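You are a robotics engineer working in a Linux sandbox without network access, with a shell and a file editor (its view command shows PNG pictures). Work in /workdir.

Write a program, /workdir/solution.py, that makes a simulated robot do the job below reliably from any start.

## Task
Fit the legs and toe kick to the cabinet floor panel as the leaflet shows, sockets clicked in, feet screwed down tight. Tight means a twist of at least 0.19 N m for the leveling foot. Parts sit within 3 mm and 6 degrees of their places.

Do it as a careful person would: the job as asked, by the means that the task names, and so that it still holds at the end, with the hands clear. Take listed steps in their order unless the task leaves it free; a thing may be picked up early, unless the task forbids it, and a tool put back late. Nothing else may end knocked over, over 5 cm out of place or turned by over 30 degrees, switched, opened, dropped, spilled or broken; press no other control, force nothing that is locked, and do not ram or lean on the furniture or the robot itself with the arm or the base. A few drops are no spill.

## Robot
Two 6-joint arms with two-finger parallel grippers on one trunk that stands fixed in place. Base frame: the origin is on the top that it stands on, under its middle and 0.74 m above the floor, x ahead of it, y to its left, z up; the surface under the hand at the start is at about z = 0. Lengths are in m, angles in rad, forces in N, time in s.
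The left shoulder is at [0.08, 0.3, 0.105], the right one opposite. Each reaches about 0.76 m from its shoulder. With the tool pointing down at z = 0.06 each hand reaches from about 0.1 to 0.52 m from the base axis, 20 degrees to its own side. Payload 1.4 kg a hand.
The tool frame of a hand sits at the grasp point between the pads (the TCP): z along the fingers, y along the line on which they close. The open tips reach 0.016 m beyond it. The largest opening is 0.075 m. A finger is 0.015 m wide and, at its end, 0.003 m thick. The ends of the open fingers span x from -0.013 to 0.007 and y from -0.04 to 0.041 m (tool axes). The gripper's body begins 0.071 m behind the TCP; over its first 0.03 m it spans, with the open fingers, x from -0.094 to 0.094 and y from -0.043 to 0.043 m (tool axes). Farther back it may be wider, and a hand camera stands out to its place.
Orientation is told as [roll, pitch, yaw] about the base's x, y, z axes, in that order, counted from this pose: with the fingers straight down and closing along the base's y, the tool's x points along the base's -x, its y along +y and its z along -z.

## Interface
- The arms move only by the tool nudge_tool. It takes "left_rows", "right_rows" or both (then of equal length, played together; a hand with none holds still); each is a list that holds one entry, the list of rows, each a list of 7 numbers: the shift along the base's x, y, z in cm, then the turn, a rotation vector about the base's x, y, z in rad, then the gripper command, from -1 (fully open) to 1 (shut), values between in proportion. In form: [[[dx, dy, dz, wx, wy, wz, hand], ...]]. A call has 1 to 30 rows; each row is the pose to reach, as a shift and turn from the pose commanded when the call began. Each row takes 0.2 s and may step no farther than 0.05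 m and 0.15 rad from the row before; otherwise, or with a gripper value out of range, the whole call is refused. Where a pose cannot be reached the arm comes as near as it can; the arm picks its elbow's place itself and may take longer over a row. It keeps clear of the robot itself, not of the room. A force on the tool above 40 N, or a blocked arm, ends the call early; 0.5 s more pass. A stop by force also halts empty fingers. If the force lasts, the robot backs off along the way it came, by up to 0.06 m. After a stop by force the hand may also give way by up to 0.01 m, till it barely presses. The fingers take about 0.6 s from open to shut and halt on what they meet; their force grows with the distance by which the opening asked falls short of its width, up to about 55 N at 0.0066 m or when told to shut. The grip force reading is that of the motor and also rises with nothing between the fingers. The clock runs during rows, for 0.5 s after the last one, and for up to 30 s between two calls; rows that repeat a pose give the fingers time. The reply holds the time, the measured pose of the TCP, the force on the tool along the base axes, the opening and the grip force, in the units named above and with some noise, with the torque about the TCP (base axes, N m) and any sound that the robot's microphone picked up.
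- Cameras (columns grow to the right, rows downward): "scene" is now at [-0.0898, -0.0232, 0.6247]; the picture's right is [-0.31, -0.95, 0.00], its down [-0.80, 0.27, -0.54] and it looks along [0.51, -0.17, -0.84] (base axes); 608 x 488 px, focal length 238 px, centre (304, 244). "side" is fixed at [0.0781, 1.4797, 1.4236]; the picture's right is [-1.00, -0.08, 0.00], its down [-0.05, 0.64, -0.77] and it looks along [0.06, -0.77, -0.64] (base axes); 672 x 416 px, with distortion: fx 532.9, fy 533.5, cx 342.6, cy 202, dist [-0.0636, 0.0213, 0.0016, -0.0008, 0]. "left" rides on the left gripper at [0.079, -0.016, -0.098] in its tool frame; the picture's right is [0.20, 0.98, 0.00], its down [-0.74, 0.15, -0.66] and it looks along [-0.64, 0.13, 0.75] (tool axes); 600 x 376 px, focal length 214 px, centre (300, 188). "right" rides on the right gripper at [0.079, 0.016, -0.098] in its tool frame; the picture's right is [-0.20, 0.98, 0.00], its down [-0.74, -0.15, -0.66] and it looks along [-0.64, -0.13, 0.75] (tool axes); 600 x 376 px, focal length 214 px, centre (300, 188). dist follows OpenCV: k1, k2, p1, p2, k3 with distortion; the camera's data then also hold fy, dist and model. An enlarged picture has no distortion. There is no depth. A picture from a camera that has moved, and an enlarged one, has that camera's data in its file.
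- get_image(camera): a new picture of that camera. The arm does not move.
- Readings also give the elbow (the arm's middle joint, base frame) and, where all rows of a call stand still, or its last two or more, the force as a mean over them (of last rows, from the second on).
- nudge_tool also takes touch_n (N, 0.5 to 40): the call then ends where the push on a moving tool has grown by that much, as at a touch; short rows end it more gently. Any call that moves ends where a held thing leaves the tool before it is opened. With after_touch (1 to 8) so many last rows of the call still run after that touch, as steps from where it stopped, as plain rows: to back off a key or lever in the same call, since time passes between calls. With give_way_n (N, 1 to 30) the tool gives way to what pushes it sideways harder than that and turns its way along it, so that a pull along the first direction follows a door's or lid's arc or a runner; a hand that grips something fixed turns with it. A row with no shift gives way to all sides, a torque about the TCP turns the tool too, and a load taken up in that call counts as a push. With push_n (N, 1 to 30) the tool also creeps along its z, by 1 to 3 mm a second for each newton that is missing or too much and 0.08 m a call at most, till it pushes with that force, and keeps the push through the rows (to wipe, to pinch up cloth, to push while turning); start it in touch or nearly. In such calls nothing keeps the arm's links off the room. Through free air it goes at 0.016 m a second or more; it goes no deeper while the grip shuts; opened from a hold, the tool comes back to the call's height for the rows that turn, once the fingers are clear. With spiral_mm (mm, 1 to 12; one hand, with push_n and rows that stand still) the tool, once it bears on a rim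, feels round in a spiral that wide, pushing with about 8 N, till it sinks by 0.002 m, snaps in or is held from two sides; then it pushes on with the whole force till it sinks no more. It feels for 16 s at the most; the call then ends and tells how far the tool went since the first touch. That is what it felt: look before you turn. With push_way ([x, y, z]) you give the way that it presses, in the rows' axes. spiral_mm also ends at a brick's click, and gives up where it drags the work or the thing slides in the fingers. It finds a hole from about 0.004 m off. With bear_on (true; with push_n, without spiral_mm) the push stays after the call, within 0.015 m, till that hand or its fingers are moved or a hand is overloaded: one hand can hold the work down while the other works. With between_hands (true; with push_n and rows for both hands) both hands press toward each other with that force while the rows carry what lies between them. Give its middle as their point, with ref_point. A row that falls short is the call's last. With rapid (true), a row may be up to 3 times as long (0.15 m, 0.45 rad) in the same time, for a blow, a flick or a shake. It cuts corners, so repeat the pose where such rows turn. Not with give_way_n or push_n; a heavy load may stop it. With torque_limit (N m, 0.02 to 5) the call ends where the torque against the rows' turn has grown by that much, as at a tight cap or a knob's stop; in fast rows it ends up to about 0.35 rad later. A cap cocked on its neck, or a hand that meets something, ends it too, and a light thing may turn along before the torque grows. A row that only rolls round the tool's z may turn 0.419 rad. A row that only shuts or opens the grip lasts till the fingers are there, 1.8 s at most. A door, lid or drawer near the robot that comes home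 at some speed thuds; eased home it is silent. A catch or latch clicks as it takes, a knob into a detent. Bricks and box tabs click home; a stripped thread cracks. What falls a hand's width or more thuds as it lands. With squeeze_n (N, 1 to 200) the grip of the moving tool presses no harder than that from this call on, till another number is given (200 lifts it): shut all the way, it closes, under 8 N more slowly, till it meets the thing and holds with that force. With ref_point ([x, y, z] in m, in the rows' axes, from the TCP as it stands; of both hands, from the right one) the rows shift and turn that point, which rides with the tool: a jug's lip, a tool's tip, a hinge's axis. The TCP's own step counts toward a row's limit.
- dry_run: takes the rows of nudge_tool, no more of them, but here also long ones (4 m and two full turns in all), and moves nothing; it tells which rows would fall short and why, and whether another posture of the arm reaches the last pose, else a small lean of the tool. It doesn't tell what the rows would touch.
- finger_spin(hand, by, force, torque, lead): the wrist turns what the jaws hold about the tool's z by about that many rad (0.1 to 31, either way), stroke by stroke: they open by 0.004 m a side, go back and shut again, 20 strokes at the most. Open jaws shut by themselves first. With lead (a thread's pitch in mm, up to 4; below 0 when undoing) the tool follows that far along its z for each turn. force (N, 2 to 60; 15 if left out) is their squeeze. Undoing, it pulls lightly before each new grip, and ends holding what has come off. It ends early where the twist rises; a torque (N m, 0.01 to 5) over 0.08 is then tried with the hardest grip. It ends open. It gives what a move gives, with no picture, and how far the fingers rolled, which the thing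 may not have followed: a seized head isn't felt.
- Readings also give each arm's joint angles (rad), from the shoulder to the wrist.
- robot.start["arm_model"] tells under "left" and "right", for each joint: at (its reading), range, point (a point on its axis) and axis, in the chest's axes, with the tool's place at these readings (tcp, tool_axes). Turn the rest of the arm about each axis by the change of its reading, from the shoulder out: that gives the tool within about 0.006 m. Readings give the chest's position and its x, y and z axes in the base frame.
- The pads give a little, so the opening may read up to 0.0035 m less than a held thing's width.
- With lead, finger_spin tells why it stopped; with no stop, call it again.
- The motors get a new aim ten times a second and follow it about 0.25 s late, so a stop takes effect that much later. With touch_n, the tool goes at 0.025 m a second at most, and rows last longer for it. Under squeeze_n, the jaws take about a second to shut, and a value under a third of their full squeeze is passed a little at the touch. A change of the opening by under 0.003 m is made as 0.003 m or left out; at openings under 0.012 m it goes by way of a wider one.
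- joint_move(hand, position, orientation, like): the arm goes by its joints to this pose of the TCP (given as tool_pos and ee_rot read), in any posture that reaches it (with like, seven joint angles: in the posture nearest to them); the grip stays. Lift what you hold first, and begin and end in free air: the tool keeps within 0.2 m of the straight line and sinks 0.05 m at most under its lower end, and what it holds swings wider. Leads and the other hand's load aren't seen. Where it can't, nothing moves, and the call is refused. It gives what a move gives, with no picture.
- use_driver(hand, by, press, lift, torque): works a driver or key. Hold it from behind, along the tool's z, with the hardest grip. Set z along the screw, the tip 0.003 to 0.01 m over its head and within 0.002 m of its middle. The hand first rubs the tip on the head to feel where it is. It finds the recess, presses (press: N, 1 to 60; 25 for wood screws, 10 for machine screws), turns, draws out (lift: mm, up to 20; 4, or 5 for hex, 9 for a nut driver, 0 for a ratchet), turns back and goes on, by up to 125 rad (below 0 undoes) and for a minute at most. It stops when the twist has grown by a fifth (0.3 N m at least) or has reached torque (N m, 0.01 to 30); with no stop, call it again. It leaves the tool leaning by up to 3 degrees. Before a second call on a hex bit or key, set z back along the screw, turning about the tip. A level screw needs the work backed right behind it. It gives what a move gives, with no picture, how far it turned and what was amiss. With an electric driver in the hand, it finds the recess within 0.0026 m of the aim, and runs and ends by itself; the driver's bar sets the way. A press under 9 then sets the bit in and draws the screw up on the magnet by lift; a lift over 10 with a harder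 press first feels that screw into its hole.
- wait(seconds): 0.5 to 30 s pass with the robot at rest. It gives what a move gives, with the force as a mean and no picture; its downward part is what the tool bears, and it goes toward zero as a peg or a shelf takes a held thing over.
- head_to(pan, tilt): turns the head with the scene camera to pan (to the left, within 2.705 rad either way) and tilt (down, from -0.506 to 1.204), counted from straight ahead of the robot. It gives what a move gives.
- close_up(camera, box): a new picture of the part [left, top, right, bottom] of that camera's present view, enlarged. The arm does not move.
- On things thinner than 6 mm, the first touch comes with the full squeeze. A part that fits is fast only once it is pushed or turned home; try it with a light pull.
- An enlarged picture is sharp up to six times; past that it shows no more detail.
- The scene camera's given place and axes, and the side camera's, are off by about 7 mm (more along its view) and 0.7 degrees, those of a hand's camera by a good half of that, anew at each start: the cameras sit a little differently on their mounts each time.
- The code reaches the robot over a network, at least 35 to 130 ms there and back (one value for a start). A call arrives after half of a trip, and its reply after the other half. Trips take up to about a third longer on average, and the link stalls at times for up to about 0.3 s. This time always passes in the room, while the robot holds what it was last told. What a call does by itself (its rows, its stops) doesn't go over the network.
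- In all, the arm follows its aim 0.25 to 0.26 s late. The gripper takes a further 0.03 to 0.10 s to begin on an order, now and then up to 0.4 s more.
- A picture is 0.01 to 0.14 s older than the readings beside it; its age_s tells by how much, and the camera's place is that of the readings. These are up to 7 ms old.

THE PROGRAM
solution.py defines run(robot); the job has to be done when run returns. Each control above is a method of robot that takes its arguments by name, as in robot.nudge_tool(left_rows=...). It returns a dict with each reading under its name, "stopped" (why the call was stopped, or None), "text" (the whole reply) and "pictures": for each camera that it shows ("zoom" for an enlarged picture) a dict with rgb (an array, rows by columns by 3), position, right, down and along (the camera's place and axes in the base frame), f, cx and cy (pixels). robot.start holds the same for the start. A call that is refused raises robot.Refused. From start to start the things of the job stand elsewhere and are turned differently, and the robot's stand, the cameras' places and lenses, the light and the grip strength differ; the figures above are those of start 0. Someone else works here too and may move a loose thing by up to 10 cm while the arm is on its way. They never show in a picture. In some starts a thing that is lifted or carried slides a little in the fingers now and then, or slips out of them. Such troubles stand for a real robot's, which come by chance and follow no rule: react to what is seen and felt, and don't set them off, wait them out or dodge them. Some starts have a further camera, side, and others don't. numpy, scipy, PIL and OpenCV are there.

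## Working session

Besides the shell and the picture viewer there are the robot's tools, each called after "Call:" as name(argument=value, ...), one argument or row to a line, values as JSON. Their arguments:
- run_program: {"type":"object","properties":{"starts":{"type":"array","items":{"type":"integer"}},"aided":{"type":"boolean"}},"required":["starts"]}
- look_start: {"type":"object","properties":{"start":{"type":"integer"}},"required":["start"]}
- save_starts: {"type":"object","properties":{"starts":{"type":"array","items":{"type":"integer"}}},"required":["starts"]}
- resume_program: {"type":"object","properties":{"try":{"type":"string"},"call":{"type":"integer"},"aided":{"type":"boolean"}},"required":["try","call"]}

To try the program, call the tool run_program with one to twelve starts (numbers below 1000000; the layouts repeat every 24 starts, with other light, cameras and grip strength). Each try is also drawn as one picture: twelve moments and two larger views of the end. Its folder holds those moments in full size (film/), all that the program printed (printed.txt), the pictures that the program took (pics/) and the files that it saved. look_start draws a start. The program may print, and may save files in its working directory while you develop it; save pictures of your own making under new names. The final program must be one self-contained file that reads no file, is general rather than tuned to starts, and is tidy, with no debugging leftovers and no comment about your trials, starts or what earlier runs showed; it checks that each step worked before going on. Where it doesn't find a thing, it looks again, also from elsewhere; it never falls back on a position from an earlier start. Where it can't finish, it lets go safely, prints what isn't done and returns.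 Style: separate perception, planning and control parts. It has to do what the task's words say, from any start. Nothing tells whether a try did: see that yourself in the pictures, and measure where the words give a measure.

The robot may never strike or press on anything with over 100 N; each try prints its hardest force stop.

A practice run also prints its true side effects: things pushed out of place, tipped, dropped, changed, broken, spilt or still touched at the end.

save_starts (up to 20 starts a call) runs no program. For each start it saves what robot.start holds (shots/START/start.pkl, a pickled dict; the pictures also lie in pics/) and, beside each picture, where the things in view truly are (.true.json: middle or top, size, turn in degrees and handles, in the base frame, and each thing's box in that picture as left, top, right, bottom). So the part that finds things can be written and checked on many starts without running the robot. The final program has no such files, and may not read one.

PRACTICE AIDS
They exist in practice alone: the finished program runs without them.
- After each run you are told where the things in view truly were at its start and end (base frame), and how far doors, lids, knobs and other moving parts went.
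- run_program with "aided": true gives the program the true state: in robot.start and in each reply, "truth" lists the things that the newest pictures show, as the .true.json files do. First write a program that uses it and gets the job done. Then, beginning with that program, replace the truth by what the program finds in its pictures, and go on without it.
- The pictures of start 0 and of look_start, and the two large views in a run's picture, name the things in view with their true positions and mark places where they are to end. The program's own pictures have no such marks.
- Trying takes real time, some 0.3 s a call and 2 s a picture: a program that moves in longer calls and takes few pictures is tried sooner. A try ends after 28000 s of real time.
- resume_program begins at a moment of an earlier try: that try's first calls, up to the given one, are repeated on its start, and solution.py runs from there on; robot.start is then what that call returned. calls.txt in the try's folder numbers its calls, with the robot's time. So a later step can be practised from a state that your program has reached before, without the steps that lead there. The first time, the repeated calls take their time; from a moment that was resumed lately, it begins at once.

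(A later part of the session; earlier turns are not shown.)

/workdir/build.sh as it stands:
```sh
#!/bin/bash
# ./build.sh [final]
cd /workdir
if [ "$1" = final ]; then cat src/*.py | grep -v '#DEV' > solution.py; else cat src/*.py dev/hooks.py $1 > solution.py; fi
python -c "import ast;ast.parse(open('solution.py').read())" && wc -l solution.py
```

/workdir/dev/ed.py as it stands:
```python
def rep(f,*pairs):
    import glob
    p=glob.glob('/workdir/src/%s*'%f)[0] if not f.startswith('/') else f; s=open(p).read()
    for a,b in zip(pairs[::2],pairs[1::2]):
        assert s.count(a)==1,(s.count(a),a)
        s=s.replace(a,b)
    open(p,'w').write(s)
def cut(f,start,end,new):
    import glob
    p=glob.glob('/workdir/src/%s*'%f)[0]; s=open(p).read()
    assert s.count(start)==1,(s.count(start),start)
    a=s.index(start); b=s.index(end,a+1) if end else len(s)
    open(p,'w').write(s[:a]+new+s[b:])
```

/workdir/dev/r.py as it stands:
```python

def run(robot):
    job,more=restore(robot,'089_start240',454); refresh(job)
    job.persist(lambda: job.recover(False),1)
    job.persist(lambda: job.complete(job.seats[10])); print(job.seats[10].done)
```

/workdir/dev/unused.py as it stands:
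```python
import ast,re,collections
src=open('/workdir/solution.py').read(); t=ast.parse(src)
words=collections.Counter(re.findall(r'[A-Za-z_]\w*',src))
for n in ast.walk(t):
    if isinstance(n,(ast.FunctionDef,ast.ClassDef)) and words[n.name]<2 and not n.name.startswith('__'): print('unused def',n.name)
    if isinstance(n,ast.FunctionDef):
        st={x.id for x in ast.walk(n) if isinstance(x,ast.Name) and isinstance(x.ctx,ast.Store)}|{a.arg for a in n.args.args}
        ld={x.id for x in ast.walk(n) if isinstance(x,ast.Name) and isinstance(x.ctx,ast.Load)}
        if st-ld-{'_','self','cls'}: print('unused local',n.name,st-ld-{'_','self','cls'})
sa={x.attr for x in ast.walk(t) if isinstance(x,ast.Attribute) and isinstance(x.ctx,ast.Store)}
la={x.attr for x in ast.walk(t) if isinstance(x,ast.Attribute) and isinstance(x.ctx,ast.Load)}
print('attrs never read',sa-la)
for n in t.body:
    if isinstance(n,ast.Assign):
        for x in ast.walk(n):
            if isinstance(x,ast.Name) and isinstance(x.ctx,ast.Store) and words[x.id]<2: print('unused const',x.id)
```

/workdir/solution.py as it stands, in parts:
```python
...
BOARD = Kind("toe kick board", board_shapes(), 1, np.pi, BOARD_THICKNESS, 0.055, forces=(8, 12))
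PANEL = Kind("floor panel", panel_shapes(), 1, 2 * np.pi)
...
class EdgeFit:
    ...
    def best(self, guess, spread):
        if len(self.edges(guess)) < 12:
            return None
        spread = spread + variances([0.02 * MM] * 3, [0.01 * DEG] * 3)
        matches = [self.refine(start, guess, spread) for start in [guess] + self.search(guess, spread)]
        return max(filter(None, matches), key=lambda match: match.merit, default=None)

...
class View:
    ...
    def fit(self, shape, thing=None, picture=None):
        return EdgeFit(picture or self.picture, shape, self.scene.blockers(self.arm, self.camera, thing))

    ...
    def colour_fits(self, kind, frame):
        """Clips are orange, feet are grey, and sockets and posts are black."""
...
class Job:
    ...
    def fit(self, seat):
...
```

```bash
cd /workdir; cat src/55_scene.py
```

```text
# ======================================================================================
# Perception: the scene, and what one picture tells about it
# ======================================================================================

CELL = 0.04
CELLS = np.array(list(itertools.product(np.arange(-0.1, 0.66, CELL), np.arange(-0.7, 0.71, CELL), [0.0])))
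FIT_FLOOR = variances([0.15 * MM] * 3, [0.12 * DEG] * 3)
LEANING = [shift(z=height) @ pose(rot(20 * DEG * axis)) for height in (0.01, 0.025, 0.04) for axis in ring(1.0, 0, 8)]
ON_EDGE = pose(rot(90 * DEG * X), (0, RING_HEIGHT / 2, RING_RADIUS)) @ spin(np.array([-9.5, 189.5]) * DEG)


def lying(sideways, turn):
    """The spread of a pose that rests on a level surface."""
    return variances(sideways, sideways, 0.3 * MM, 0.2 * DEG, 0.2 * DEG, turn)


class Scene:
    def __init__(self, start):
        self.estimate = Filter()
        self.arms = {hand: ArmModel(hand, start, self.estimate) for hand in HANDS}
        self.things = [Thing(kind, self.estimate) for kind in KINDS for _ in range(kind.count)]
        self.panel, self.board, self.leaflet = self.things[:3]
        self.calibrated, self.empty_stands, self.hunches, self.board_hunches, self.glimpses = False, [], [], [], {}
        self.footholds = [arm.chain.base for arm in self.arms.values()]
        self.viewpoints, self.refusals = ({hand: [] for hand in HANDS} for _ in range(2))
        self.random, self.whim, self.drags = np.random.default_rng(0), 0.0, 0
        self.site = shift(x=0.27)  # till the panel is found, the arms keep to the room round a place straight ahead

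    def all(self, kind):
        return [thing for thing in self.things if thing.kind is kind]

    def known(self):
        return [thing for thing in self.things if thing.known]

    def missing(self):
        return [thing for thing in self.things if thing.pose.value is None]

    def blank(self, kind):
        return next((thing for thing in self.missing() if thing.kind is kind), None)

    def loose(self, kind):
        return [thing for thing in self.all(kind) if thing.known and not thing.fitted]

    def likely_cells(self):
        """What is missing most likely lies where it was last seen, where there was a hunch, or near its fellows."""
        kinds = {thing.kind for thing in self.missing()}
        leads = [(thing.last_seen, 0.11, 10) for thing in self.missing() if thing.last_seen is not None]
        leads += [(place, 0.04, 10) for kind, place, _ in self.hunches if kind in kinds and self.is_vacant(place, kind)]
        leads += [(thing.frame[:3, 3], 0.18, 4) for kind in kinds for thing in self.loose(kind)]
        bumps = [weight * np.exp(-(length(CELLS - place) / width) ** 2) for place, width, weight in leads]
        return 1 + np.max(bumps + [np.zeros(len(CELLS))], axis=0)

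    def floor(self, point, kind):
        """The height at which a part of this kind rests over or under a point."""
        inside = np.r_[point[:2], PANEL_TOP / 2]
        if self.panel.known and PANEL.shape.distance(apply(inverse(self.panel.frame), inside))[0] < 1 * MM:
            return PANEL_TOP
        return FIXTURE_FLOOR if kind in STANDS else 0.0

    def is_table(self, points):
        """Which points surely lie on the table: those between the places where something has stood."""
        sides = ConvexHull(self.footholds).equations
        return np.all(points[:, :2] @ sides[:, :2].T + sides[:, 2] < 0, axis=1)

    def bodies(self, but=()):
        """The shape and pose of everything on the table that is known."""
        stands = [(STANDS[thing.kind], thing.frame) for thing in self.known() if thing.in_stand] + self.empty_stands
        return [(thing.shape, thing.frame) for thing in self.known() if thing not in but] + stands

    def blockers(self, arm, camera, but=None):
        """What may stand in a hand camera's sight: shapes, their poses in the camera's frame, and margins."""
        view, hands = inverse(camera), [(arm, inverse(arm.mount.value))]
        if self.board.held and self.board.parent is not arm:
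            hands.append((self.board.parent, view @ self.board.parent.frame))
        fingers = [(FINGERS[side], tool @ shift(y=side * owner.opening / 2), 1.5 * MM)
                   for owner, tool in hands for side in FINGERS]
        margins = {PANEL.shape: -0.5 * MM, STANDS[POST]: -6 * MM, STANDS[BOARD]: -4 * MM}
        bodies = [(shape, view @ frame, margins.get(shape, 1 * MM)) for shape, frame in self.bodies([but])]
        return [(PALM, tool, 2 * MM) for _, tool in hands] + fingers + bodies

    def cells_in_sight(self, arm, camera, picture):
        """For each cell of the table, how much of a part on it would show, if it is near and steeply seen."""
        near = (length(CELLS - camera[:3, 3]) < 0.5) & (length(CELLS[:, :2] - camera[:2, 3]) < 1.7 * camera[2, 3])
        points = (CELLS[near, None] + np.vstack([ring(0.025, 0.02, 4), 0.04 * Z])).reshape(-1, 3)
        share = np.zeros(len(CELLS))
        shown = EdgeFit(picture, None, self.blockers(arm, camera)).unblocked(apply(inverse(camera), points))
        share[near] = shown.reshape(-1, 5).mean(axis=1)
        return share

    def is_free(self, point, room, kind):
        """Whether there is this much room round a point, but for the stands that this kind of part may be in."""
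        bodies = [(shape, frame) for shape, frame in self.bodies() if shape is not STANDS.get(kind)]
        return all(shape.distance(apply(inverse(frame), point))[0] > room for shape, frame in bodies)

    def is_vacant(self, place, kind):
        """Whether a small part can stand there, as far as is known."""
        return self.is_free(place + 0.028 * Z, 0.011, kind)


class View:
    """One picture from a hand's camera."""

    def __init__(self, scene, hand, data):
        self.scene, self.arm = scene, scene.arms[hand]
        self.picture = Picture.of(data, self.arm.colour_gains)
        self.arm.read(self.arm.chain.backward(camera_pose(data) @ inverse(self.arm.read_mount)))

    @property
    def camera(self):
        return self.arm.frame @ self.arm.mount.value

    def fit(self, shape, thing=None, picture=None):
        return EdgeFit(picture or self.picture, shape, self.scene.blockers(self.arm, self.camera, thing))

    def predict(self, thing):
        return self.arm.camera().inverse() @ thing.belief()

    def prior(self, thing):
        belief = self.predict(thing)
        return belief.frame, self.scene.estimate.spread_of(belief)

    def accept(self, thing, match):
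        """Takes a match into the filter; a distant or poor one counts for less."""
        thing.misses, thing.sightings = 0, thing.sightings + 1
        doubt = 20 if thing.kind is LEAFLET else 1 if match.quality > 0.5 else 4
        doubt *= max(1, length(match.frame[:3, 3]) / 0.22)
        self.scene.estimate.correct(lambda: self.predict(thing), match, doubt ** 2 * FIT_FLOOR)

    def calibrate_mount(self):
        """The fingers show in every picture, and so tell how the camera sits on the hand."""
        eye = self.arm.read_mount[:3, 3]

        def predict():
            return self.arm.mount.belief().inverse() @ Belief(shift(*eye))

        fit = EdgeFit(self.picture, finger_edges(self.arm.opening, eye))
        match = fit.best(predict().frame, self.scene.estimate.spread_of(predict()))
        note("mount", self.arm.hand, match and match.quality)  #DEV
        if match and match.quality > 0.45:
            self.scene.estimate.correct(predict, match, variances([0.5 * MM] * 3, [0.2 * DEG] * 3))

    def balance_colours(self):
        """The fingers are grey, and so tell the camera's colour cast."""
        colours = self.picture.colours_at(apply(inverse(self.arm.mount.value), finger_patches(self.arm.opening))) + 1
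        gains = FINGER_TINT / np.median(colours / colours[:, 1:2], axis=0)
        self.arm.colour_gains *= gains / gains.mean()

    def track(self, thing, leeway=1.0):
        """Refits a known thing, which may have moved by so many times its leeway.

        Returns whether it was seen, or None if the picture can't tell.
        """
        frame, spread = self.prior(thing)
        fit, small = self.fit(thing.shape, thing), thing.shape.radius < 0.1
        size = self.picture.focal * thing.shape.radius / length(apply(frame, thing.shape.middle)[0])
        shown = len(fit.edges(frame, most=10 ** 4))
        share = shown / max(1, len(thing.shape.edges_from(inverse(frame)[:3, 3])))
        if size < 15 or shown < 25 or share < (0.4 if small else 0.1):
            return None
        match = fit.best(frame, spread)
        seen = bool(match and match.quality > (0.36 if small else 0.5) and match.surprise < 30)
        if leeway and (not seen or match.quality < 0.6):
            slope, extra = self.predict(thing).slope[:, thing.pose.span], leeway ** 2 * thing.leeway()
            other = fit.best(frame, spread + slope @ extra @ slope.T)
            to_beat = max(0.48 if small else 0.58, match.quality + 0.09 if seen else 0)
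            if other and other.count > (80 if thing.kind is PANEL else 45) and other.quality > to_beat:
                note("   MOVED", thing.kind.name, match and round(match.quality, 2), 1e3 * difference(self.camera @ other.frame, thing.frame))  #DEV
                thing.loosen(extra)
                if thing.kind is PANEL:  # either it has moved, or the arm is not where it was reckoned to be
                    self.arm.doubt((length(other.frame[:3, 3] - frame[:3, 3]) / 0.014) ** 2)
                match, seen = other, True
        note_fit("track", self, thing, match, seen)  #DEV
        if seen:
            self.accept(thing, match)
        elif share > (0.7 if small else 0.3) and size > 22:
            thing.misses += 1
        return seen

    def track_all(self, subject=None):
        """Refits the panel, the small parts and the subject, from near to far.  Other fitted parts stay put."""
        eye = self.camera[:3, 3]
        things = [thing for thing in self.scene.known() if thing is subject or thing.kind not in (LEAFLET, BOARD)]
        things.sort(key=lambda thing: (thing.kind is not PANEL, length(thing.frame[:3, 3] - eye)))
        return {thing: self.track(thing, leeway=float(thing is subject or not thing.fitted)) for thing in things}

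    def find_spin(self, thing):
        """Finds how a part is turned about its own axis, once its place is known."""
        if thing.on_edge:
            return self.find_rest(thing)
        frame, fit = self.predict(thing).frame, self.fit(thing.kind.shape, thing)
        turn = fit.slot_spin(frame) if thing.kind is CLIP else fit.best_spin(frame, thing.kind.period)
        note("spin", thing.kind.name, turn and round(turn / DEG), getattr(fit, "scores", ""))  #DEV
        if turn is not None and (abs(turn) > 7 * DEG or not thing.spin_known):
            thing.pose.value, thing.spin_known = thing.pose.value @ spin(turn), True
            axis = np.r_[0, 0, 0, thing.pose.value[:3, 2]]
            thing.loosen(np.outer(axis, axis) * (5 * DEG) ** 2)
            self.track(thing)

    def find_rest(self, clip):
        """A clip on its edge rests in one of four ways, which only its slot tells apart."""
        under, axis = apply(clip.frame, RING_HEIGHT / 2 * Z)[0] - RING_RADIUS * Z, clip.frame[:3, 2]
        frames = shift(*under) @ spin(np.arctan2(axis[0], -axis[1]) + ENDS)[:, None] @ ON_EDGE
        fit, spread = self.fit(CLIP.shape, clip), variances([1 * MM] * 3, [2.5 * DEG] * 3)
        matches = [fit.best(inverse(self.camera) @ frame, spread) for frame in frames.reshape(-1, 4, 4)]
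        qualities = np.array([match.quality if match else 0 for match in matches])
        note("top", qualities)  #DEV
        best, rival = np.argsort(-qualities)[:2]
        clip.spin_known = qualities[best] > max(0.5, qualities[rival] + 0.07)
        if clip.spin_known:
            clip.put(None, frames.reshape(-1, 4, 4)[best], lying(1.5 * MM, 3 * DEG))
            self.accept(clip, matches[best])

    def find_end(self, board):
        """Its long edges fit wherever the board is along them, so this goes by its end.  Returns whether that shows."""
        fit = self.fit(board.shape, board)
        slide = fit.best_slide(self.predict(board).frame)
        note("   end", slide and round(slide / MM, 2), getattr(fit, "scores", ""))  #DEV
        if slide is not None and abs(slide) > 1.5 * MM:
            board.pose.value = board.pose.value @ shift(y=slide)
            board.loosen_lengthwise(2 * MM)
            self.track(board)
        return slide is not None

    def try_pose(self, thing, frame, spread, parent=None):
        thing.put(parent, frame, spread)
        match = self.fit(thing.shape, thing).best(*self.prior(thing))
        thing.put(None, None, 0 * spread)
        return match

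    def adopt(self, thing, frame, spread, match, parent=None):
        thing.put(parent, frame, spread)
        thing.in_stand = thing.kind in STANDS and thing.dropped_at is None and abs(frame[2, 3] - FIXTURE_FLOOR) < 2 * MM
        self.accept(thing, match)
        self.scene.footholds.append(thing.frame[:2, 3])
        note_fit("FOUND", self, thing, match, True)  #DEV
        if thing.kind is CLIP:
            self.find_spin(thing)

    def find_panel(self):
        panel, blue, spread = self.scene.panel, self.picture.blue_only(), lying(0.02, 6 * DEG)
        tries = []
        for frame in scan_label(blue, self.camera):
            panel.put(None, frame, spread)
            guess, prior = self.prior(panel)
            rough = self.fit(PANEL.probe, panel, blue).best(guess, prior)
            if rough and rough.quality > 0.3:
                narrowed = np.linalg.inv(np.linalg.inv(prior) + 0.05 * rough.information)
                match = self.fit(PANEL.shape, panel).best(rough.frame, narrowed)
                tries += [(match, frame)] if match else []
                note_fit("try", self, panel, match, None)  #DEV
            panel.put(None, None, 0 * spread)
        match, frame = max(tries, key=lambda item: item[0].quality, default=(None, None))
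        if match and match.quality > 0.55 and match.count > 150:
            self.adopt(panel, frame, spread, match)

    def is_paper(self, match):
        """Whether a mostly colourless sheet shows where the leaflet was matched."""
        across, up = np.meshgrid(np.linspace(-0.19, 0.19, 14), np.linspace(0.06, 0.9, 10))
        points = apply(match.frame, np.outer(across, Y) + np.outer(up, SHEET_RISE))
        points = points[self.fit(LEAFLET.shape).unblocked(points)]
        if len(points) < 20:
            return False
        colours = self.picture.colours_at(points)
        return np.mean(np.ptp(colours, axis=1) < 0.3 * (colours.max(axis=1) + 10)) > 0.65

    def bears_out(self, kind, match, within):
        """Notes a match as a hunch, and returns whether a picture from elsewhere gave the same one."""
        place, eye = (self.camera @ match.frame)[:3, 3], self.camera[:3, 3]
        self.scene.hunches.append((kind, place, eye))
        return any(kind is sort and length(place - there) < within and length(eye - seen_from) > 0.05
                   for sort, there, seen_from in self.scene.hunches)

    def find_long(self, thing, rails, least_count, least_quality):
        """Looks for a big thing along the picture's straight lines.

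        Unless one of its ends shows, that is only a glimpse.  Other edges may mimic it, so it is mostly seen twice.
        """
        def inside(point):
            return 0 < point[0] < 0.7 and abs(point[1]) < 0.7 and self.scene.is_free(point, 0.01, thing.kind)

        def plausible(frame):
            faces_robot = thing.kind is BOARD or frame[:2, 0] @ frame[:2, 3] > 0.6 * length(frame[:2, 3])
            spine = thing.shape.middle * (1, 0, 0.2) + np.outer(np.linspace(-0.17, 0.17, 7), Y)
            return faces_robot and all(self.scene.is_free(point, 0.005, thing.kind) for point in apply(frame, spine))

        def convinces(match):
            good = match and match.count >= least_count and match.quality > least_quality
            return good and length(match.frame[:3, 3]) < 0.5 and (thing.kind is BOARD or self.is_paper(match))

        fit, tries = self.fit(thing.shape), []
        for frame in itertools.islice(filter(plausible, scan_lines(fit, self.camera, rails, inside)[:40]), 6):
            spread = variances(0.015, 0.015, 0.5 * MM, 0.3 * DEG, 0.3 * DEG, 2.5 * DEG)
            spread[3:, 3:] += np.outer(frame[:3, 1], frame[:3, 1]) * (0.1 * lean(frame)) ** 2
            match = self.try_pose(thing, frame, spread)
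            note_fit("try", self, thing, match, None, frame)  #DEV
            if convinces(match):
                self.scene.glimpses[thing] = self.camera @ match.frame
                if fit.end_quality(match.frame) > 0.55:
                    tries.append((match, frame, spread))
        match, frame, spread = max(tries, key=lambda item: item[0].quality, default=(None, None, None))
        clear = match and thing.kind is BOARD and match.quality > 0.75 and length(match.frame[:3, 3]) < 0.45
        if match and self.bears_out(thing.kind, match, 0.025) or clear:
            self.adopt(thing, frame, spread, match)

    def find_dropped_board(self):
        """Near where it fell, the board may be back in its stands, or lie tipped any way on the table or the panel."""
        board, scene = self.scene.board, self.scene
        fit, spine, tries = self.fit(board.shape), BOARD.shape.middle + np.outer(np.linspace(-0.17, 0.17, 7), Y), []
        rails = [board_rail(tilt, floor) for tilt in np.arange(0, 91, 10) * DEG for floor in (2 * MM, PANEL_TOP)]
        frames = scan_lines(fit, self.camera, rails, lambda point: length(point[:2] - board.dropped_at) < 0.35)[:200]
        frames = [frame for frame in frames if all(scene.is_free(point, 0.0, BOARD) for point in apply(frame, spine))]
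        seeds = [(frame, variances(0.01, 0.01, 6 * MM, [2.5 * DEG] * 3)) for frame in apart(frames, 0.015)[:8]]
        seeds += [(frame, lying(5 * MM, 1 * DEG)) for shape, frame in scene.empty_stands if shape is STANDS[BOARD]]
        for frame, spread in seeds:
            spread[3:, 3:] += np.outer(frame[:3, 1], frame[:3, 1]) * (5.5 * DEG) ** 2
            match = self.try_pose(board, frame, spread)
            note_fit("try", self, board, match, match and round(fit.end_quality(match.frame), 2), frame)  #DEV
            if match and match.count > 110 and match.quality > 0.72 and length(match.frame[:3, 3]) < 0.45:
                scene.glimpses[board], ends = self.camera @ match.frame, fit.end_quality(match.frame)
                tries += [(match.quality + 0.3 * ends, match, frame, spread)] if ends > 0.6 else []
        _, match, frame, spread = max(tries, key=lambda item: item[0], default=[None] * 4)
        if match:
            corners, earlier = apply(self.camera @ match.frame, board.shape.corners), scene.board_hunches[:]
            scene.board_hunches.append(self.camera @ match.frame)
            if any(board.shape.distance(apply(inverse(hunch), corners)).max() < 6 * MM for hunch in earlier):
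                self.adopt(board, frame, spread, match)

    def colour_fits(self, kind, frame):
        """Clips are orange, feet are grey, and sockets and posts are black."""
        radius, height = {SOCKET: (0.018, SOCKET_HEIGHT), CLIP: (0.0225, 0.022), POST: (0.012, POST_SHOULDER),
                          FOOT: (0.015, FOOT_HEIGHT)}[kind]
        red, green, _ = colour = np.median(self.picture.colours_at(apply(frame, ring(radius, height, 16))), axis=0)
        around = np.median(self.picture.colours_at(apply(frame, ring(0.05, 0, 24))), axis=0)
        orange, darkness = (red - green) / (red + green + 10), colour.mean() / (around.mean() + 1)
        self.colour = np.round([orange, darkness, (red - colour[2]) / (red + colour[2] + 10)], 2)  #DEV
        if kind is CLIP:
            return orange > 0.17
        return orange < 0.17 and (darkness > 0.55 if kind is FOOT else darkness < 1.5)

    def scan_floor(self, kind, rests, cells):
        """Poses, best first, at which a part may rest in one of these ways on what lies in these cells."""
        centres = [cell + self.scene.floor(cell, kind) * Z for cell in cells]
        frames = scan_patches(self.fit(kind.probe), self.camera, rests, centres, CELL)
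        return [raised(frame, self.scene.floor(frame[:3, 3], kind) + rests[0][2, 3] - frame[2, 3]) for frame in frames]

    def standing_guesses(self, kind, cells):
        frames = [frame for frame in self.scan_floor(kind, [pose()], cells) if self.scene.is_vacant(frame[:3, 3], kind)]
        return [(frame, lying(6 * MM, 0.5 * DEG)) for frame in apart(frames, 0.012)[:8]]

    def fallen_guesses(self, thing, cells):
        """Near where it fell, a part that was dropped may lean on something, and a clip may stand on its edge."""
        if thing.dropped_at is None:
            return []
        kind, near = thing.kind, cells[length(cells[:, :2] - thing.dropped_at) < 0.13]
        fellows = [other.frame[:2, 3] for other in self.scene.known() if other.kind is kind]

        def likeliest(frames, spread):
            frames = [frame for frame in frames if all(length(frame[:2, 3] - place) > 0.045 for place in fellows)]
            return [(frame, spread) for frame in frames if self.colour_fits(kind, inverse(self.camera) @ frame)][:6]

        leaning = scan_patches(self.fit(kind.probe), self.camera, LEANING, near, CELL)
        on_edge = self.scan_floor(kind, spin(np.arange(0, 360, 15) * DEG) @ ON_EDGE[0], near) if kind is CLIP else []
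        return (likeliest(leaning, variances([7 * MM] * 3, 9 * DEG, 9 * DEG, 0.5 * DEG))
                + likeliest(on_edge, lying(5 * MM, 8 * DEG)))

    def find_small(self, cells):
        tries = []
        for blank in filter(None, map(self.scene.blank, (SOCKET, CLIP, POST, FOOT))):
            for frame, spread in self.standing_guesses(blank.kind, cells) + self.fallen_guesses(blank, cells):
                match = self.try_pose(blank, frame, spread)
                if match and match.count > 44 and match.quality > 0.43 and self.colour_fits(blank.kind, match.frame):
                    tries.append((match.quality - 0.06 * (lean(frame) > 0), match, frame, spread, blank.kind))
                note_fit("try", self, blank, match, (getattr(self, "colour", None), round(lean(frame) / DEG)), frame)  #DEV
        for merit, match, frame, spread, kind in sorted(tries, key=lambda item: -item[0]):
            blank = self.scene.blank(kind)
            if blank is None or not self.scene.is_vacant((self.camera @ match.frame)[:3, 3], kind):
                continue
            clear = merit > 0.53 and match.count > 50 and length(match.frame[:3, 3]) < 0.43
            if self.bears_out(kind, match, 8 * MM) or clear:
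                self.adopt(blank, frame, spread, match)

    def find_in_seat(self, kind, place):
        """A part that was dropped may have fallen into this place on the panel."""
        thing, panel = self.scene.blank(kind), self.scene.panel
        if thing is None or thing.last_seen is None or not panel.known:
            return
        lengthwise = (10 if kind is BOARD else 1.5) * MM
        spread = variances(1.5 * MM, lengthwise, 4 * MM, 1.5 * DEG, 3 * DEG, 0.5 * DEG)
        match = self.try_pose(thing, place, spread, panel)
        note_fit("seat", self, thing, match, None)  #DEV
        if match and match.count > 50 and match.quality > 0.58 and length(match.frame[:3, 3]) < 0.43:
            if kind is BOARD or self.colour_fits(kind, match.frame):
                self.adopt(thing, place, spread, match, panel)

    def find_missing(self):
        """Looks for all that is not known yet, and returns which cells were searched."""
        scene = self.scene
        if not scene.panel.known:
            self.find_panel()
        in_sight = scene.cells_in_sight(self.arm, self.camera, self.picture)
        if not scene.calibrated:
            return in_sight > 0.9
        if not scene.board.known and scene.board.dropped_at is not None:
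            self.find_dropped_board()
        elif not scene.board.known:
            tilts = [0.0] if scene.board.last_seen is None else [0.0, BOARD_PLAY, -BOARD_PLAY]
            self.find_long(scene.board, [board_rail(tilt) for tilt in tilts], 130, 0.62)
        if scene.panel.known and not scene.leaflet.known:
            self.find_long(scene.leaflet, [(pose(), 0.002)], 70, 0.68)
        self.find_small(CELLS[in_sight > 0.3])
        return scene.cells_in_sight(self.arm, self.camera, self.picture) > 0.9


def board_rail(tilt, floor=FIXTURE_FLOOR):
    """The board on this floor, tipped so far and with an upper edge over the y axis; and that edge's height."""
    rest = pose(rot(tilt * Y), (floor + abs(np.sin(tilt)) * BOARD_THICKNESS / 2) * Z)
    edge = apply(rest, BOARD_HEIGHT * Z - BOARD_THICKNESS / 2 * X)[0]
    return shift(-edge[0]) @ rest, edge[2]


def apart(frames, distance):
    kept = []
    for frame in frames:
        if all(length(frame[:3, 3] - other[:3, 3]) > distance for other in kept):
            kept.append(frame)
    return kept
```

```bash
cd /workdir; cat src/50_filter.py
```

```text
# ======================================================================================
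# Perception: one Kalman filter for the poses of all things and the errors of both arms
# ======================================================================================

STATE_SIZE = 2 * 29 + 6 * sum(kind.count for kind in KINDS)


def lever(arm):
    """How a step of a frame shows at a point that lies this far from its origin."""
    return np.block([[np.eye(3), np.cross(arm, np.eye(3))], [np.zeros((3, 3)), np.eye(3)]])


def turned(rotation):
    return np.kron(np.eye(2), rotation)


class Belief:
    """A pose, and how it changes with the filter's state."""

    def __init__(self, frame, slope=None):
        self.frame, self.slope = frame, np.zeros((6, STATE_SIZE)) if slope is None else slope

    def __matmul__(self, other):
        frame = self.frame @ other.frame
        slope = lever(frame[:3, 3] - self.frame[:3, 3]) @ self.slope + turned(self.frame[:3, :3]) @ other.slope
        return Belief(frame, slope)

    def inverse(self):
        back = inverse(self.frame)
        return Belief(back, -turned(back[:3, :3]) @ lever(-self.frame[:3, 3]) @ self.slope)


class Unknown:
    """A pose or a vector in the filter's state."""

    def __init__(self, span):
        self.span, self.value = span, None

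    def belief(self):
        return Belief(self.value, np.eye(6, STATE_SIZE, self.span.start))

    def move(self, step):
        if self.value is not None:
            self.value = nudged(self.value, step) if self.value.ndim == 2 else self.value + step


class Filter:
    def __init__(self):
        self.spread, self.unknowns = np.zeros((STATE_SIZE, STATE_SIZE)), []

    def unknown(self, value=None, spread=np.zeros((6, 6))):
        first = self.unknowns[-1].span.stop if self.unknowns else 0
        self.unknowns.append(Unknown(slice(first, first + len(spread))))
        self.reset(self.unknowns[-1], value, spread)
        return self.unknowns[-1]

    def reset(self, unknown, value, spread):
        unknown.value = value
        self.loosen(unknown, spread, keep=0.0)

    def loosen(self, unknown, spread, keep=1.0):
        self.spread[unknown.span] *= keep
        self.spread[:, unknown.span] *= keep
        self.spread[unknown.span, unknown.span] += spread

    def save(self):
        return [unknown.value for unknown in self.unknowns], self.spread.copy()

    def restore(self, saved):
        self.spread = saved[1].copy()
        for unknown, value in zip(self.unknowns, saved[0]):
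            unknown.value = value

    def spread_of(self, belief):
        return belief.slope @ self.spread @ belief.slope.T

    def correct(self, predict, match, floor):
        """Takes in a match of the pose that predict() gives; no picture tells it better than the floor."""
        soften = np.linalg.inv(np.eye(6) + match.information @ floor)
        information, pull, moved = soften @ match.information, soften @ match.pull, np.zeros(STATE_SIZE)
        for _ in range(2):
            belief = predict()
            cross = self.spread @ belief.slope.T
            gain = cross @ np.linalg.inv(np.eye(6) + information @ belief.slope @ cross)
            step = gain @ (pull - information @ (difference(belief.frame, match.frame) - belief.slope @ moved))
            for unknown in self.unknowns:
                unknown.move((step - moved)[unknown.span])
            moved = step
        self.spread -= gain @ information @ cross.T
        self.spread = (self.spread + self.spread.T) / 2


def camera_pose(data):
    return pose(nearest_rotation(np.transpose([data["right"], data["down"], data["along"]])), data["position"])


class ArmModel:
    """Where an arm's tool and camera truly are, given the joint angles that it reads."""

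    BASE = variances([7 * MM] * 3, [1.0 * DEG] * 3)
    BENDS = variances([0.8 * DEG] * 3, [2.5 * DEG] * 3, np.array([0.06, 0.08, 0.35, 0.35, 0.35]) * DEG)
    JITTER = variances([0.5 * MM] * 3, [0.12 * DEG] * 3)
    known = True

    def __init__(self, hand, start, estimate):
        self.hand, self.estimate = hand, estimate
        self.chain = Chain(start["arm_model"][hand], start["chest position"])
        self.angles, self.opening = self.chain.start, start[hand + "_width"]
        self.stand, self.colour_gains = shift(*self.chain.base), np.ones(3)
        self.read_mount = inverse(self.chain.forward(self.angles)) @ camera_pose(start["pictures"][hand])
        axes, mount_spread = turned(self.read_mount[:3, :3]), variances(3 * MM, 3 * MM, 5.5 * MM, [0.3 * DEG] * 3)
        self.base = estimate.unknown(self.stand, self.BASE)
        self.bends = estimate.unknown(np.zeros(11), self.BENDS)
        self.jitter = estimate.unknown(pose(), self.JITTER)
        self.mount = estimate.unknown(self.read_mount, axes @ mount_spread @ axes.T)

    def read(self, angles):
        """Takes a new reading.  The error that the model leaves out fades and renews as the arm moves."""
        keep = np.exp(-length(angles - self.angles) / 0.5)
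        self.angles, self.jitter.value = angles, nudged(pose(), keep * difference(self.jitter.value, pose()))
        self.estimate.loosen(self.jitter, (1 - keep ** 2) * self.JITTER, keep)

    def doubt(self, share):
        """Gives up this share of what was learnt about the arm, and trusts its present posture far less."""
        for unknown, spread in ((self.base, self.BASE), (self.bends, self.BENDS), (self.jitter, 200 * self.JITTER)):
            self.estimate.loosen(unknown, min(1, share) ** 2 * spread)

    def bend(self, angles):
        return self.bends.value[:6] + np.r_[0, self.bends.value[6:]] * self.chain.weight_torques(angles)

    def frames(self, angles):
        """The true tool poses and joint places for postures as they are read."""
        tools, _, joints = self.chain.frames(angles + self.bend(angles))
        placed = self.base.value @ inverse(self.stand)
        return placed @ tools @ self.jitter.value, apply(placed, joints)

    def postures(self, tools):
        """The joint angles that are read when the tool is truly at these poses."""
        bent = self.chain.backward(self.stand @ inverse(self.base.value) @ tools @ inverse(self.jitter.value))
        return bent - self.bend(bent - self.bends.value[:6])

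    @property
    def frame(self):
        return self.frames(self.angles)[0]

    def belief(self):
        tool, axes, joints = self.chain.frames(self.angles + self.bend(self.angles))
        per_joint = np.c_[np.cross(axes, tool[:3, 3] - joints), axes].T
        arm = Belief(tool)
        arm.slope[:, self.bends.span] = np.c_[per_joint, (per_joint * self.chain.weight_torques(self.angles))[:, 1:]]
        return self.base.belief() @ Belief(inverse(self.stand)) @ arm @ self.jitter.belief()

    def camera(self):
        return self.belief() @ self.mount.belief()


class Thing:
    """One part.  Its pose is kept relative to what carries it: the room, the panel or a hand."""

    def __init__(self, kind, estimate):
        self.kind, self.estimate, self.pose = kind, estimate, estimate.unknown()
        self.last_seen, self.dropped_at, self.sightings = None, None, 0
        self.forget()

    def put(self, parent, frame, spread):
        """Sets the pose in the parent's frame; the spread is given in that frame's axes."""
        self.parent, self.misses, self.in_stand = parent, 0, False
        self.estimate.reset(self.pose, frame, spread)

    def forget(self):
        if self.known and (self.sightings > 2 or self.kind is BOARD):
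            self.last_seen = self.frame[:3, 3] * (1, 1, 0)
        self.put(None, None, np.zeros((6, 6)))
        self.sightings = 0
        self.fitted, self.spin_known = False, self.kind not in (SOCKET, CLIP, POST)

    def loosen(self, spread):
        self.estimate.loosen(self.pose, spread)

    def loosen_lengthwise(self, distance):
        along = np.r_[self.pose.value[:3, 1], 0, 0, 0]
        self.loosen(np.outer(along, along) * distance ** 2)

    def leeway(self):
        """The spread by which it may have been pushed about, or have slid in the fingers."""
        if self.held:
            pivot = lever(self.pose.value[:3, 3] - PAD)
            return pivot @ variances(4 * MM, 0.4 * MM, 4 * MM, 1.2 * DEG, 7 * DEG, 4 * DEG) @ pivot.T
        rocking = (2 * MM, 1.5 * DEG, 1.5 * DEG) if self.fitted else (0.2 * MM, 0.1 * DEG, 0.1 * DEG)
        return variances(4 * MM, 4 * MM, rocking, (1.5 if self.shape.radius > 0.1 else 6) * DEG)

    @property
    def held(self):
        return isinstance(self.parent, ArmModel)

    @property
    def on_edge(self):
        return self.kind is CLIP and lean(self.frame) > 60 * DEG

    @property
    def toppled(self):
        return self.kind is BOARD and not self.held and lean(self.frame) > BOARD_PLAY + 5 * DEG

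    @property
    def known(self):
        return self.pose.value is not None and (self.parent is None or self.parent.known)

    @property
    def shape(self):
        return self.kind.shape if self.spin_known else self.kind.probe

    @property
    def frame(self):
        return self.pose.value if self.parent is None else self.parent.frame @ self.pose.value

    def belief(self):
        return self.pose.belief() if self.parent is None else self.parent.belief() @ self.pose.belief()
```

```bash
cd /workdir; ls runs | tail -4; f=$(ls -d runs/102*/out.txt); grep -nE "panel|seat|FOUND|SETBACK|LOST|MOVED" $f | cut -c1-190 | head -70; cat dev/mkf.sh
```

```text
100_start249
100_start250
101_start240
102_start240
2:[454 0s] LOST toe kick board 0.0
6:[458 6s]     track floor panel q 0.50 n 260 s 1.6 d 0.47 [ 319 -163    0] False 
13:[458 6s]     seat toe kick board q 0.30 n 260 s 0.9 d 0.49 [ 417 -162   25] None 
24:[460 11s]     track floor panel q 0.46 n 203 s 4.5 d 0.39 [ 320 -163    1] False 
29:[460 12s]     seat toe kick board q 0.79 n 143 s 25.1 d 0.43 [ 410 -173   15] None 
30:[460 12s]     FOUND toe kick board q 0.79 n 143 s 25.1 d 0.43 [ 417 -171   22] True 
33:[460 12s] SETBACK no hand can do this with the toe kick board 
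37:[463 17s]    MOVED floor panel 0.36 [  -0.54   17.05    0.16    0.78   -0.53 -155.78]
38:[463 17s]     track floor panel q 0.60 n 250 s 23.1 d 0.31 [ 317 -161    1] True 
44:[463 17s]     seat toe kick board q 0.25 n 231 s 8.6 d 0.36 [ 416 -178   24] None 
55:[465 23s]     track floor panel q 0.55 n 76 s 27.1 d 0.31 [ 349 -160   12] True 
57:[465 24s]     seat toe kick board q 0.04 n 41 s 5.2 d 0.36 [ 423 -158   33] None 
68:[467 30s]     track floor panel q 0.47 n 200 s 5.9 d 0.27 [ 327 -174    8] False 
73:[467 30s]     seat toe kick board q 0.13 n 157 s 8.0 d 0.33 [ 438 -148   29] None 
83:[470 38s]     track floor panel q 0.20 n 198 s 21.5 d 0.29 [ 346 -163    9] False 
89:[470 38s]     seat toe kick board q 0.83 n 82 s 17.7 d 0.33 [ 407 -139    3] None 
90:[470 38s]     FOUND toe kick board q 0.83 n 82 s 17.7 d 0.33 [ 421 -135   20] True 
92:[470 38s] SETBACK no hand can do this with the toe kick board 
95:[472 42s]    MOVED floor panel 0.51 [   6.77   -2.11    7.25   18.62  -33.95 -192.5 ]
96:[472 42s]     track floor panel q 0.73 n 257 s 32.5 d 0.32 [ 331 -158    8] True 
99:[472 42s]     seat toe kick board q 0.31 n 223 s 1.9 d 0.33 [ 419 -155   27] None 
111:[475 50s]     track floor panel q 0.15 n 138 s 0.2 d 0.50 [ 321 -157    0] False 
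116:[475 50s]     seat toe kick board q 0.18 n 260 s 1.6 d 0.52 [ 427 -165   29] None 
128:[477 56s]     track floor panel q 0.43 n 197 s 2.9 d 0.54 [ 329 -160    0] False 
133:[477 56s]     seat toe kick board q 0.37 n 68 s 34.9 d 0.58 [ 426 -168   20] None 
142:[477 58s]     FOUND toe kick board q 0.89 n 260 s 1.6 d 0.39 [365  84  20] True 
146:[479 63s]     track floor panel q 0.41 n 88 s 5.8 d 0.55 [ 330 -161    2] False 
153:[482 66s]     track floor panel q 0.83 n 243 s 6.9 d 0.45 [ 328 -163    5] True 
188:[504 105s]     track floor panel q 0.40 n 147 s 22.7 d 0.34 [ 336 -165    7] False 
194:[505 106s]     track floor panel q 0.15 n 152 s 2.1 d 0.34 [ 329 -160    0] False 
200:[505 106s] SETBACK the panel is not where it was 
209:[511 114s]     track floor panel q 0.29 n 189 s 8.1 d 0.33 [ 332 -161    2] False 
214:[512 115s]     track floor panel q 0.25 n 189 s 12.7 d 0.33 [ 331 -162    2] False 
219:[512 116s] SETBACK the panel is not where it was 
226:[518 126s]     track floor panel q 0.67 n 228 s 4.8 d 0.56 [ 332 -161    3] True 
236:[520 129s]     track floor panel q 0.19 n 188 s 1.1 d 0.33 [ 330 -162    1] False 
241:[521 130s]     track floor panel q 0.18 n 189 s 3.7 d 0.33 [ 329 -161    0] False 
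246:[521 130s] SETBACK the panel is not where it was 
255:[529 144s]     track floor panel q 0.87 n 127 s 5.2 d 0.56 [ 330 -162    1] True 
262:[531 145s]     track floor panel q 0.25 n 190 s 4.1 d 0.33 [ 329 -163    1] False 
267:[532 147s]    MOVED floor panel 0.22 [-6.7   7.64 -1.    7.36  3.75 -2.24]
268:[532 147s]     track floor panel q 0.58 n 191 s 14.5 d 0.32 [ 322 -154    0] True 
273:[532 147s] SETBACK the panel is not where it was 
282:[540 163s]     track floor panel q 0.61 n 244 s 2.6 d 0.53 [ 330 -160    2] True 
292:[542 164s]     track floor panel q 0.69 n 187 s 14.7 d 0.33 [ 329 -157   -1] True 
297:[543 165s]     track floor panel q 0.67 n 189 s 6.4 d 0.33 [ 328 -157    1] True 
308:[549 183s] SETBACK no hand can do this with the toe kick board 
313:[553 190s]     track floor panel q 0.54 n 260 s 9.2 d 0.52 [ 331 -156    1] True 
317:[553 190s]     seat toe kick board q 0.23 n 245 s 15.3 d 0.57 [ 429 -172   25] None 
324:[553 191s]     FOUND toe kick board q 0.80 n 260 s 2.2 d 0.38 [382  99   6] True 
326:[553 191s] SETBACK no hand can do this with the toe kick board 
329:[555 195s]     track floor panel q 0.93 n 59 s 4.8 d 0.41 [ 329 -159    2] True 
332:[555 195s]     seat toe kick board q 0.32 n 83 s 4.8 d 0.44 [ 428 -153   23] None 
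339:[555 196s]     FOUND toe kick board q 0.87 n 260 s 1.7 d 0.35 [381  99   6] True 
341:[555 196s] SETBACK no hand can do this with the toe kick board 
344:[557 200s]     track floor panel q 0.60 n 216 s 4.8 d 0.47 [ 328 -160    1] True 
347:[557 201s]     seat toe kick board q 0.19 n 139 s 9.9 d 0.47 [ 429 -169   33] None 
353:[557 201s]     FOUND toe kick board q 0.87 n 260 s 0.9 d 0.30 [381  98   6] True 
355:[557 201s] SETBACK no hand can do this with the toe kick board 
#!/bin/bash
cat > /workdir/dev/r.py <<F

def run(robot):
    job,more=restore(robot,'$1',$2); refresh(job)
    job.persist(lambda: job.recover(False),1)
    job.persist(lambda: job.complete(job.seats[10])); print(job.seats[10].done)
F
cd /workdir; ./build.sh dev/r.py
```

```bash
cd /workdir; grep -B1 -hE "FOUND" runs/*/out.txt 2>/dev/null | grep -E " seat " | cut -c1-130 | sort | uniq | head -40; echo; grep -lE " seat toe" runs/*/out.txt | head -30 | tr '\n' ' '
```

```text
[440 997s]     seat toe kick board q 0.86 n 107 s 8.0 d 0.38 [ 341 -217   26] None 
[460 12s]     seat toe kick board q 0.79 n 143 s 25.1 d 0.43 [ 410 -173   15] None 
[470 38s]     seat toe kick board q 0.83 n 82 s 17.7 d 0.33 [ 407 -139    3] None 
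[477 1009s]     seat toe kick board q 0.59 n 181 s 12.5 d 0.42 [ 387 -174   26] None 
[496 4s]     seat toe kick board q 0.82 n 226 s 1.4 d 0.34 [ 349 -218   24] None 
[511 1286s]     seat toe kick board q 0.67 n 156 s 21.2 d 0.32 [ 415 -153    7] None 
[521 960s]     seat toe kick board q 0.60 n 109 s 17.6 d 0.34 [ 347 -214    9] None 
[524 1323s]     seat toe kick board q 0.60 n 114 s 23.6 d 0.42 [ 434 -129   15] None 
[581 1095s]     seat toe kick board q 0.64 n 115 s 15.8 d 0.32 [ 349 -216   21] None 
[616 1177s]     seat toe kick board q 0.63 n 150 s 22.2 d 0.32 [ 351 -212   25] None 
[632 1215s]     seat toe kick board q 0.65 n 199 s 19.7 d 0.38 [ 349 -189   28] None 
[640 1226s]     seat toe kick board q 0.60 n 238 s 19.8 d 0.35 [ 349 -215   28] None 
[648 1240s]     seat toe kick board q 0.61 n 153 s 5.2 d 0.32 [ 354 -226   25] None 
[695 1775s]     seat toe kick board q 0.62 n 71 s 56.0 d 0.38 [ 420 -168   19] None 
[721 1424s]     seat toe kick board q 0.75 n 109 s 27.4 d 0.30 [ 350 -214   29] None 

runs/051_start122/out.txt runs/052_start122/out.txt runs/053_start139/out.txt runs/058_start148/out.txt runs/079_start212/out.txt runs/085_start240/out.txt runs/086_start240/out.txt runs/087_start240/out.txt runs/088_start240/out.txt runs/089_start240/out.txt runs/090_start240/out.txt runs/091_start240/out.txt runs/092_start240/out.txt runs/093_start240/out.txt runs/094_start240/out.txt runs/095_start240/out.txt runs/096_start240/out.txt runs/097_start240/out.txt runs/098_start240/out.txt runs/101_start240/out.txt runs/102_start240/out.txt 
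```

```bash
cd /workdir; for f in runs/*/out.txt; do grep -B1 -E "FOUND" $f | grep -E " seat " | sed "s#^#$(dirname $f | xargs basename) #" | cut -c1-130; done | head -30
```

```text
051_start122 [496 4s]     seat toe kick board q 0.82 n 226 s 1.4 d 0.34 [ 349 -218   24] None 
052_start122 [521 960s]     seat toe kick board q 0.60 n 109 s 17.6 d 0.34 [ 347 -214    9] None 
052_start122 [581 1095s]     seat toe kick board q 0.64 n 115 s 15.8 d 0.32 [ 349 -216   21] None 
052_start122 [616 1177s]     seat toe kick board q 0.63 n 150 s 22.2 d 0.32 [ 351 -212   25] None 
052_start122 [632 1215s]     seat toe kick board q 0.65 n 199 s 19.7 d 0.38 [ 349 -189   28] None 
052_start122 [640 1226s]     seat toe kick board q 0.60 n 238 s 19.8 d 0.35 [ 349 -215   28] None 
052_start122 [648 1240s]     seat toe kick board q 0.61 n 153 s 5.2 d 0.32 [ 354 -226   25] None 
052_start122 [721 1424s]     seat toe kick board q 0.75 n 109 s 27.4 d 0.30 [ 350 -214   29] None 
053_start139 [477 1009s]     seat toe kick board q 0.59 n 181 s 12.5 d 0.42 [ 387 -174   26] None 
079_start212 [440 997s]     seat toe kick board q 0.86 n 107 s 8.0 d 0.38 [ 341 -217   26] None 
085_start240 [511 1286s]     seat toe kick board q 0.67 n 156 s 21.2 d 0.32 [ 415 -153    7] None 
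085_start240 [524 1323s]     seat toe kick board q 0.60 n 114 s 23.6 d 0.42 [ 434 -129   15] None 
085_start240 [695 1775s]     seat toe kick board q 0.62 n 71 s 56.0 d 0.38 [ 420 -168   19] None 
102_start240 [460 12s]     seat toe kick board q 0.79 n 143 s 25.1 d 0.43 [ 410 -173   15] None 
102_start240 [470 38s]     seat toe kick board q 0.83 n 82 s 17.7 d 0.33 [ 407 -139    3] None 
```

```bash
cd /workdir/dev; cat > p1.py <<'E'
from ed import *
rep('55','''    def all(self, kind):
''','''    @property
    def board_astray(self):
        """Whether the board was dropped and not found since, so that it may lie over anything."""
        return self.board.dropped_at is not None and not self.board.known

    def all(self, kind):
''','''        match = fit.best(frame, spread)
        seen = bool(match and match.quality > (0.36''','''        match = fit.best(frame, spread)
        if thing.kind is PANEL and self.scene.board_astray and not (match and match.quality > 0.7):
            return None
        seen = bool(match and match.quality > (0.36''','''        if not scene.board.known and scene.board.dropped_at is not None:
''','''        if scene.board_astray:
''','''            if kind is BOARD or self.colour_fits(kind, match.frame):
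''','''            if match.surprise < 15 if kind is BOARD else self.colour_fits(kind, match.frame):
''')
E
python p1.py; cd ..; diff -r src src_bak_16 | head -40; dev/mkf.sh 089_start240 454; wc -l solution.py
```

```text
diff -r src/55_scene.py src_bak_16/55_scene.py
31,35d30
<     @property
<     def board_astray(self):
<         """Whether the board was dropped and not found since, so that it may lie over anything."""
<         return self.board.dropped_at is not None and not self.board.known
< 
168,169d162
<         if thing.kind is PANEL and self.scene.board_astray and not (match and match.quality > 0.7):
<             return None
401c394
<             if match.surprise < 15 if kind is BOARD else self.colour_fits(kind, match.frame):
---
>             if kind is BOARD or self.colour_fits(kind, match.frame):
412c405
<         if scene.board_astray:
---
>         if not scene.board.known and scene.board.dropped_at is not None:
2882 solution.py
2882 solution.py
```

Call:
resume_program(
  try="089_start240",
  call=454,
)

```text
start 240: the program ran to its end; ended at 871 s after 71 calls; force stops 0; side effects: none; picture: runs/103_start240/film.png
truly, at the start (base frame, m): leg post middle [0.21, -0.425, 0.057], turned -90.0 degrees; leg post middle [0.28, -0.425, 0.057], turned -90.0 degrees; leg post middle [0.35, -0.425, 0.057], turned -90.0 degrees; leg post middle [0.42, -0.425, 0.057], turned -90.0 degrees; kick board clip middle [0.378, 0.135, 0.015], turned -83.0 degrees; kick board clip middle [0.415, 0.277, 0.015], turned -80.0 degrees; toe kick board middle [0.365, 0.08, 0.042], turned 0.0 degrees; leg socket middle [0.184, 0.14, 0.019], turned -96.0 degrees; leveling foot middle [0.099, -0.442, 0.02], turned -119.0 degrees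; leg socket middle [0.146, 0.218, 0.019], turned -83.0 degrees; leveling foot middle [0.138, -0.596, 0.02], turned -50.0 degrees; leg socket middle [0.268, 0.155, 0.019], turned -68.0 degrees; leveling foot middle [0.275, -0.509, 0.02], turned -80.0 degrees; leg socket middle [0.248, 0.296, 0.019], turned -22.0 degrees; leveling foot middle [0.387, -0.517, 0.02], turned -59.0 degrees; screw box middle [0.358, -0.891, 0.238], turned -86.0 degrees
truly, at the end (base frame, m): leg post middle [0.225, -0.305, 0.075], turned -91.0 degrees; leg post middle [0.225, -0.035, 0.075], turned -32.0 degrees; leg post middle [0.355, -0.305, 0.075], turned -90.0 degrees; leg post middle [0.355, -0.035, 0.075], turned -29.0 degrees; kick board clip middle [0.37, -0.305, 0.038], turned -90.0 degrees; kick board clip middle [0.37, -0.034, 0.038], turned -90.0 degrees; toe kick board middle [0.399, -0.171, 0.062], turned 90.0 degrees; leg socket middle [0.355, -0.305, 0.027], turned 150.0 degrees; leveling foot middle [0.099, -0.442, 0.02], turned -119.0 degrees; leg socket middle [0.225, -0.305, 0.027], turned -151.0 degrees; leveling foot middle [0.138, -0.596, 0.02], turned -50.0 degrees; leg socket middle [0.225, -0.035, 0.027], turned -92.0 degrees; leveling foot middle [0.275, -0.509, 0.02], turned -80.0 degrees; leg socket middle [0.355, -0.035, 0.027], turned -150.0 degrees; leveling foot middle [0.387, -0.517, 0.02], turned -59.0 degrees; cabinet floor panel middle [0.3, -0.17, 0.009], turned -90.0 degrees
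True
```

```bash
cd /workdir/dev; cat > p2.py <<'E'
from ed import *
rep('55','''            if match.surprise < 15 if kind is BOARD else self.colour_fits(kind, match.frame):
''','''            likely = match.surprise < 15 if kind is BOARD else self.colour_fits(kind, match.frame)
            if likely:
''')
E
python p2.py; cd ..; cp -r src src_bak_17; ./build.sh final; cp solution.py solution_final_104.py; awk 'length>120' solution.py | wc -l; (cd dev; python unused.py); grep -nE "note|DEV|checkpoint|Logged|truth|open\(" solution.py | head; python -m py_compile solution.py && echo ok
```

```text
2753 solution.py
0
attrs never read set()
ok
```

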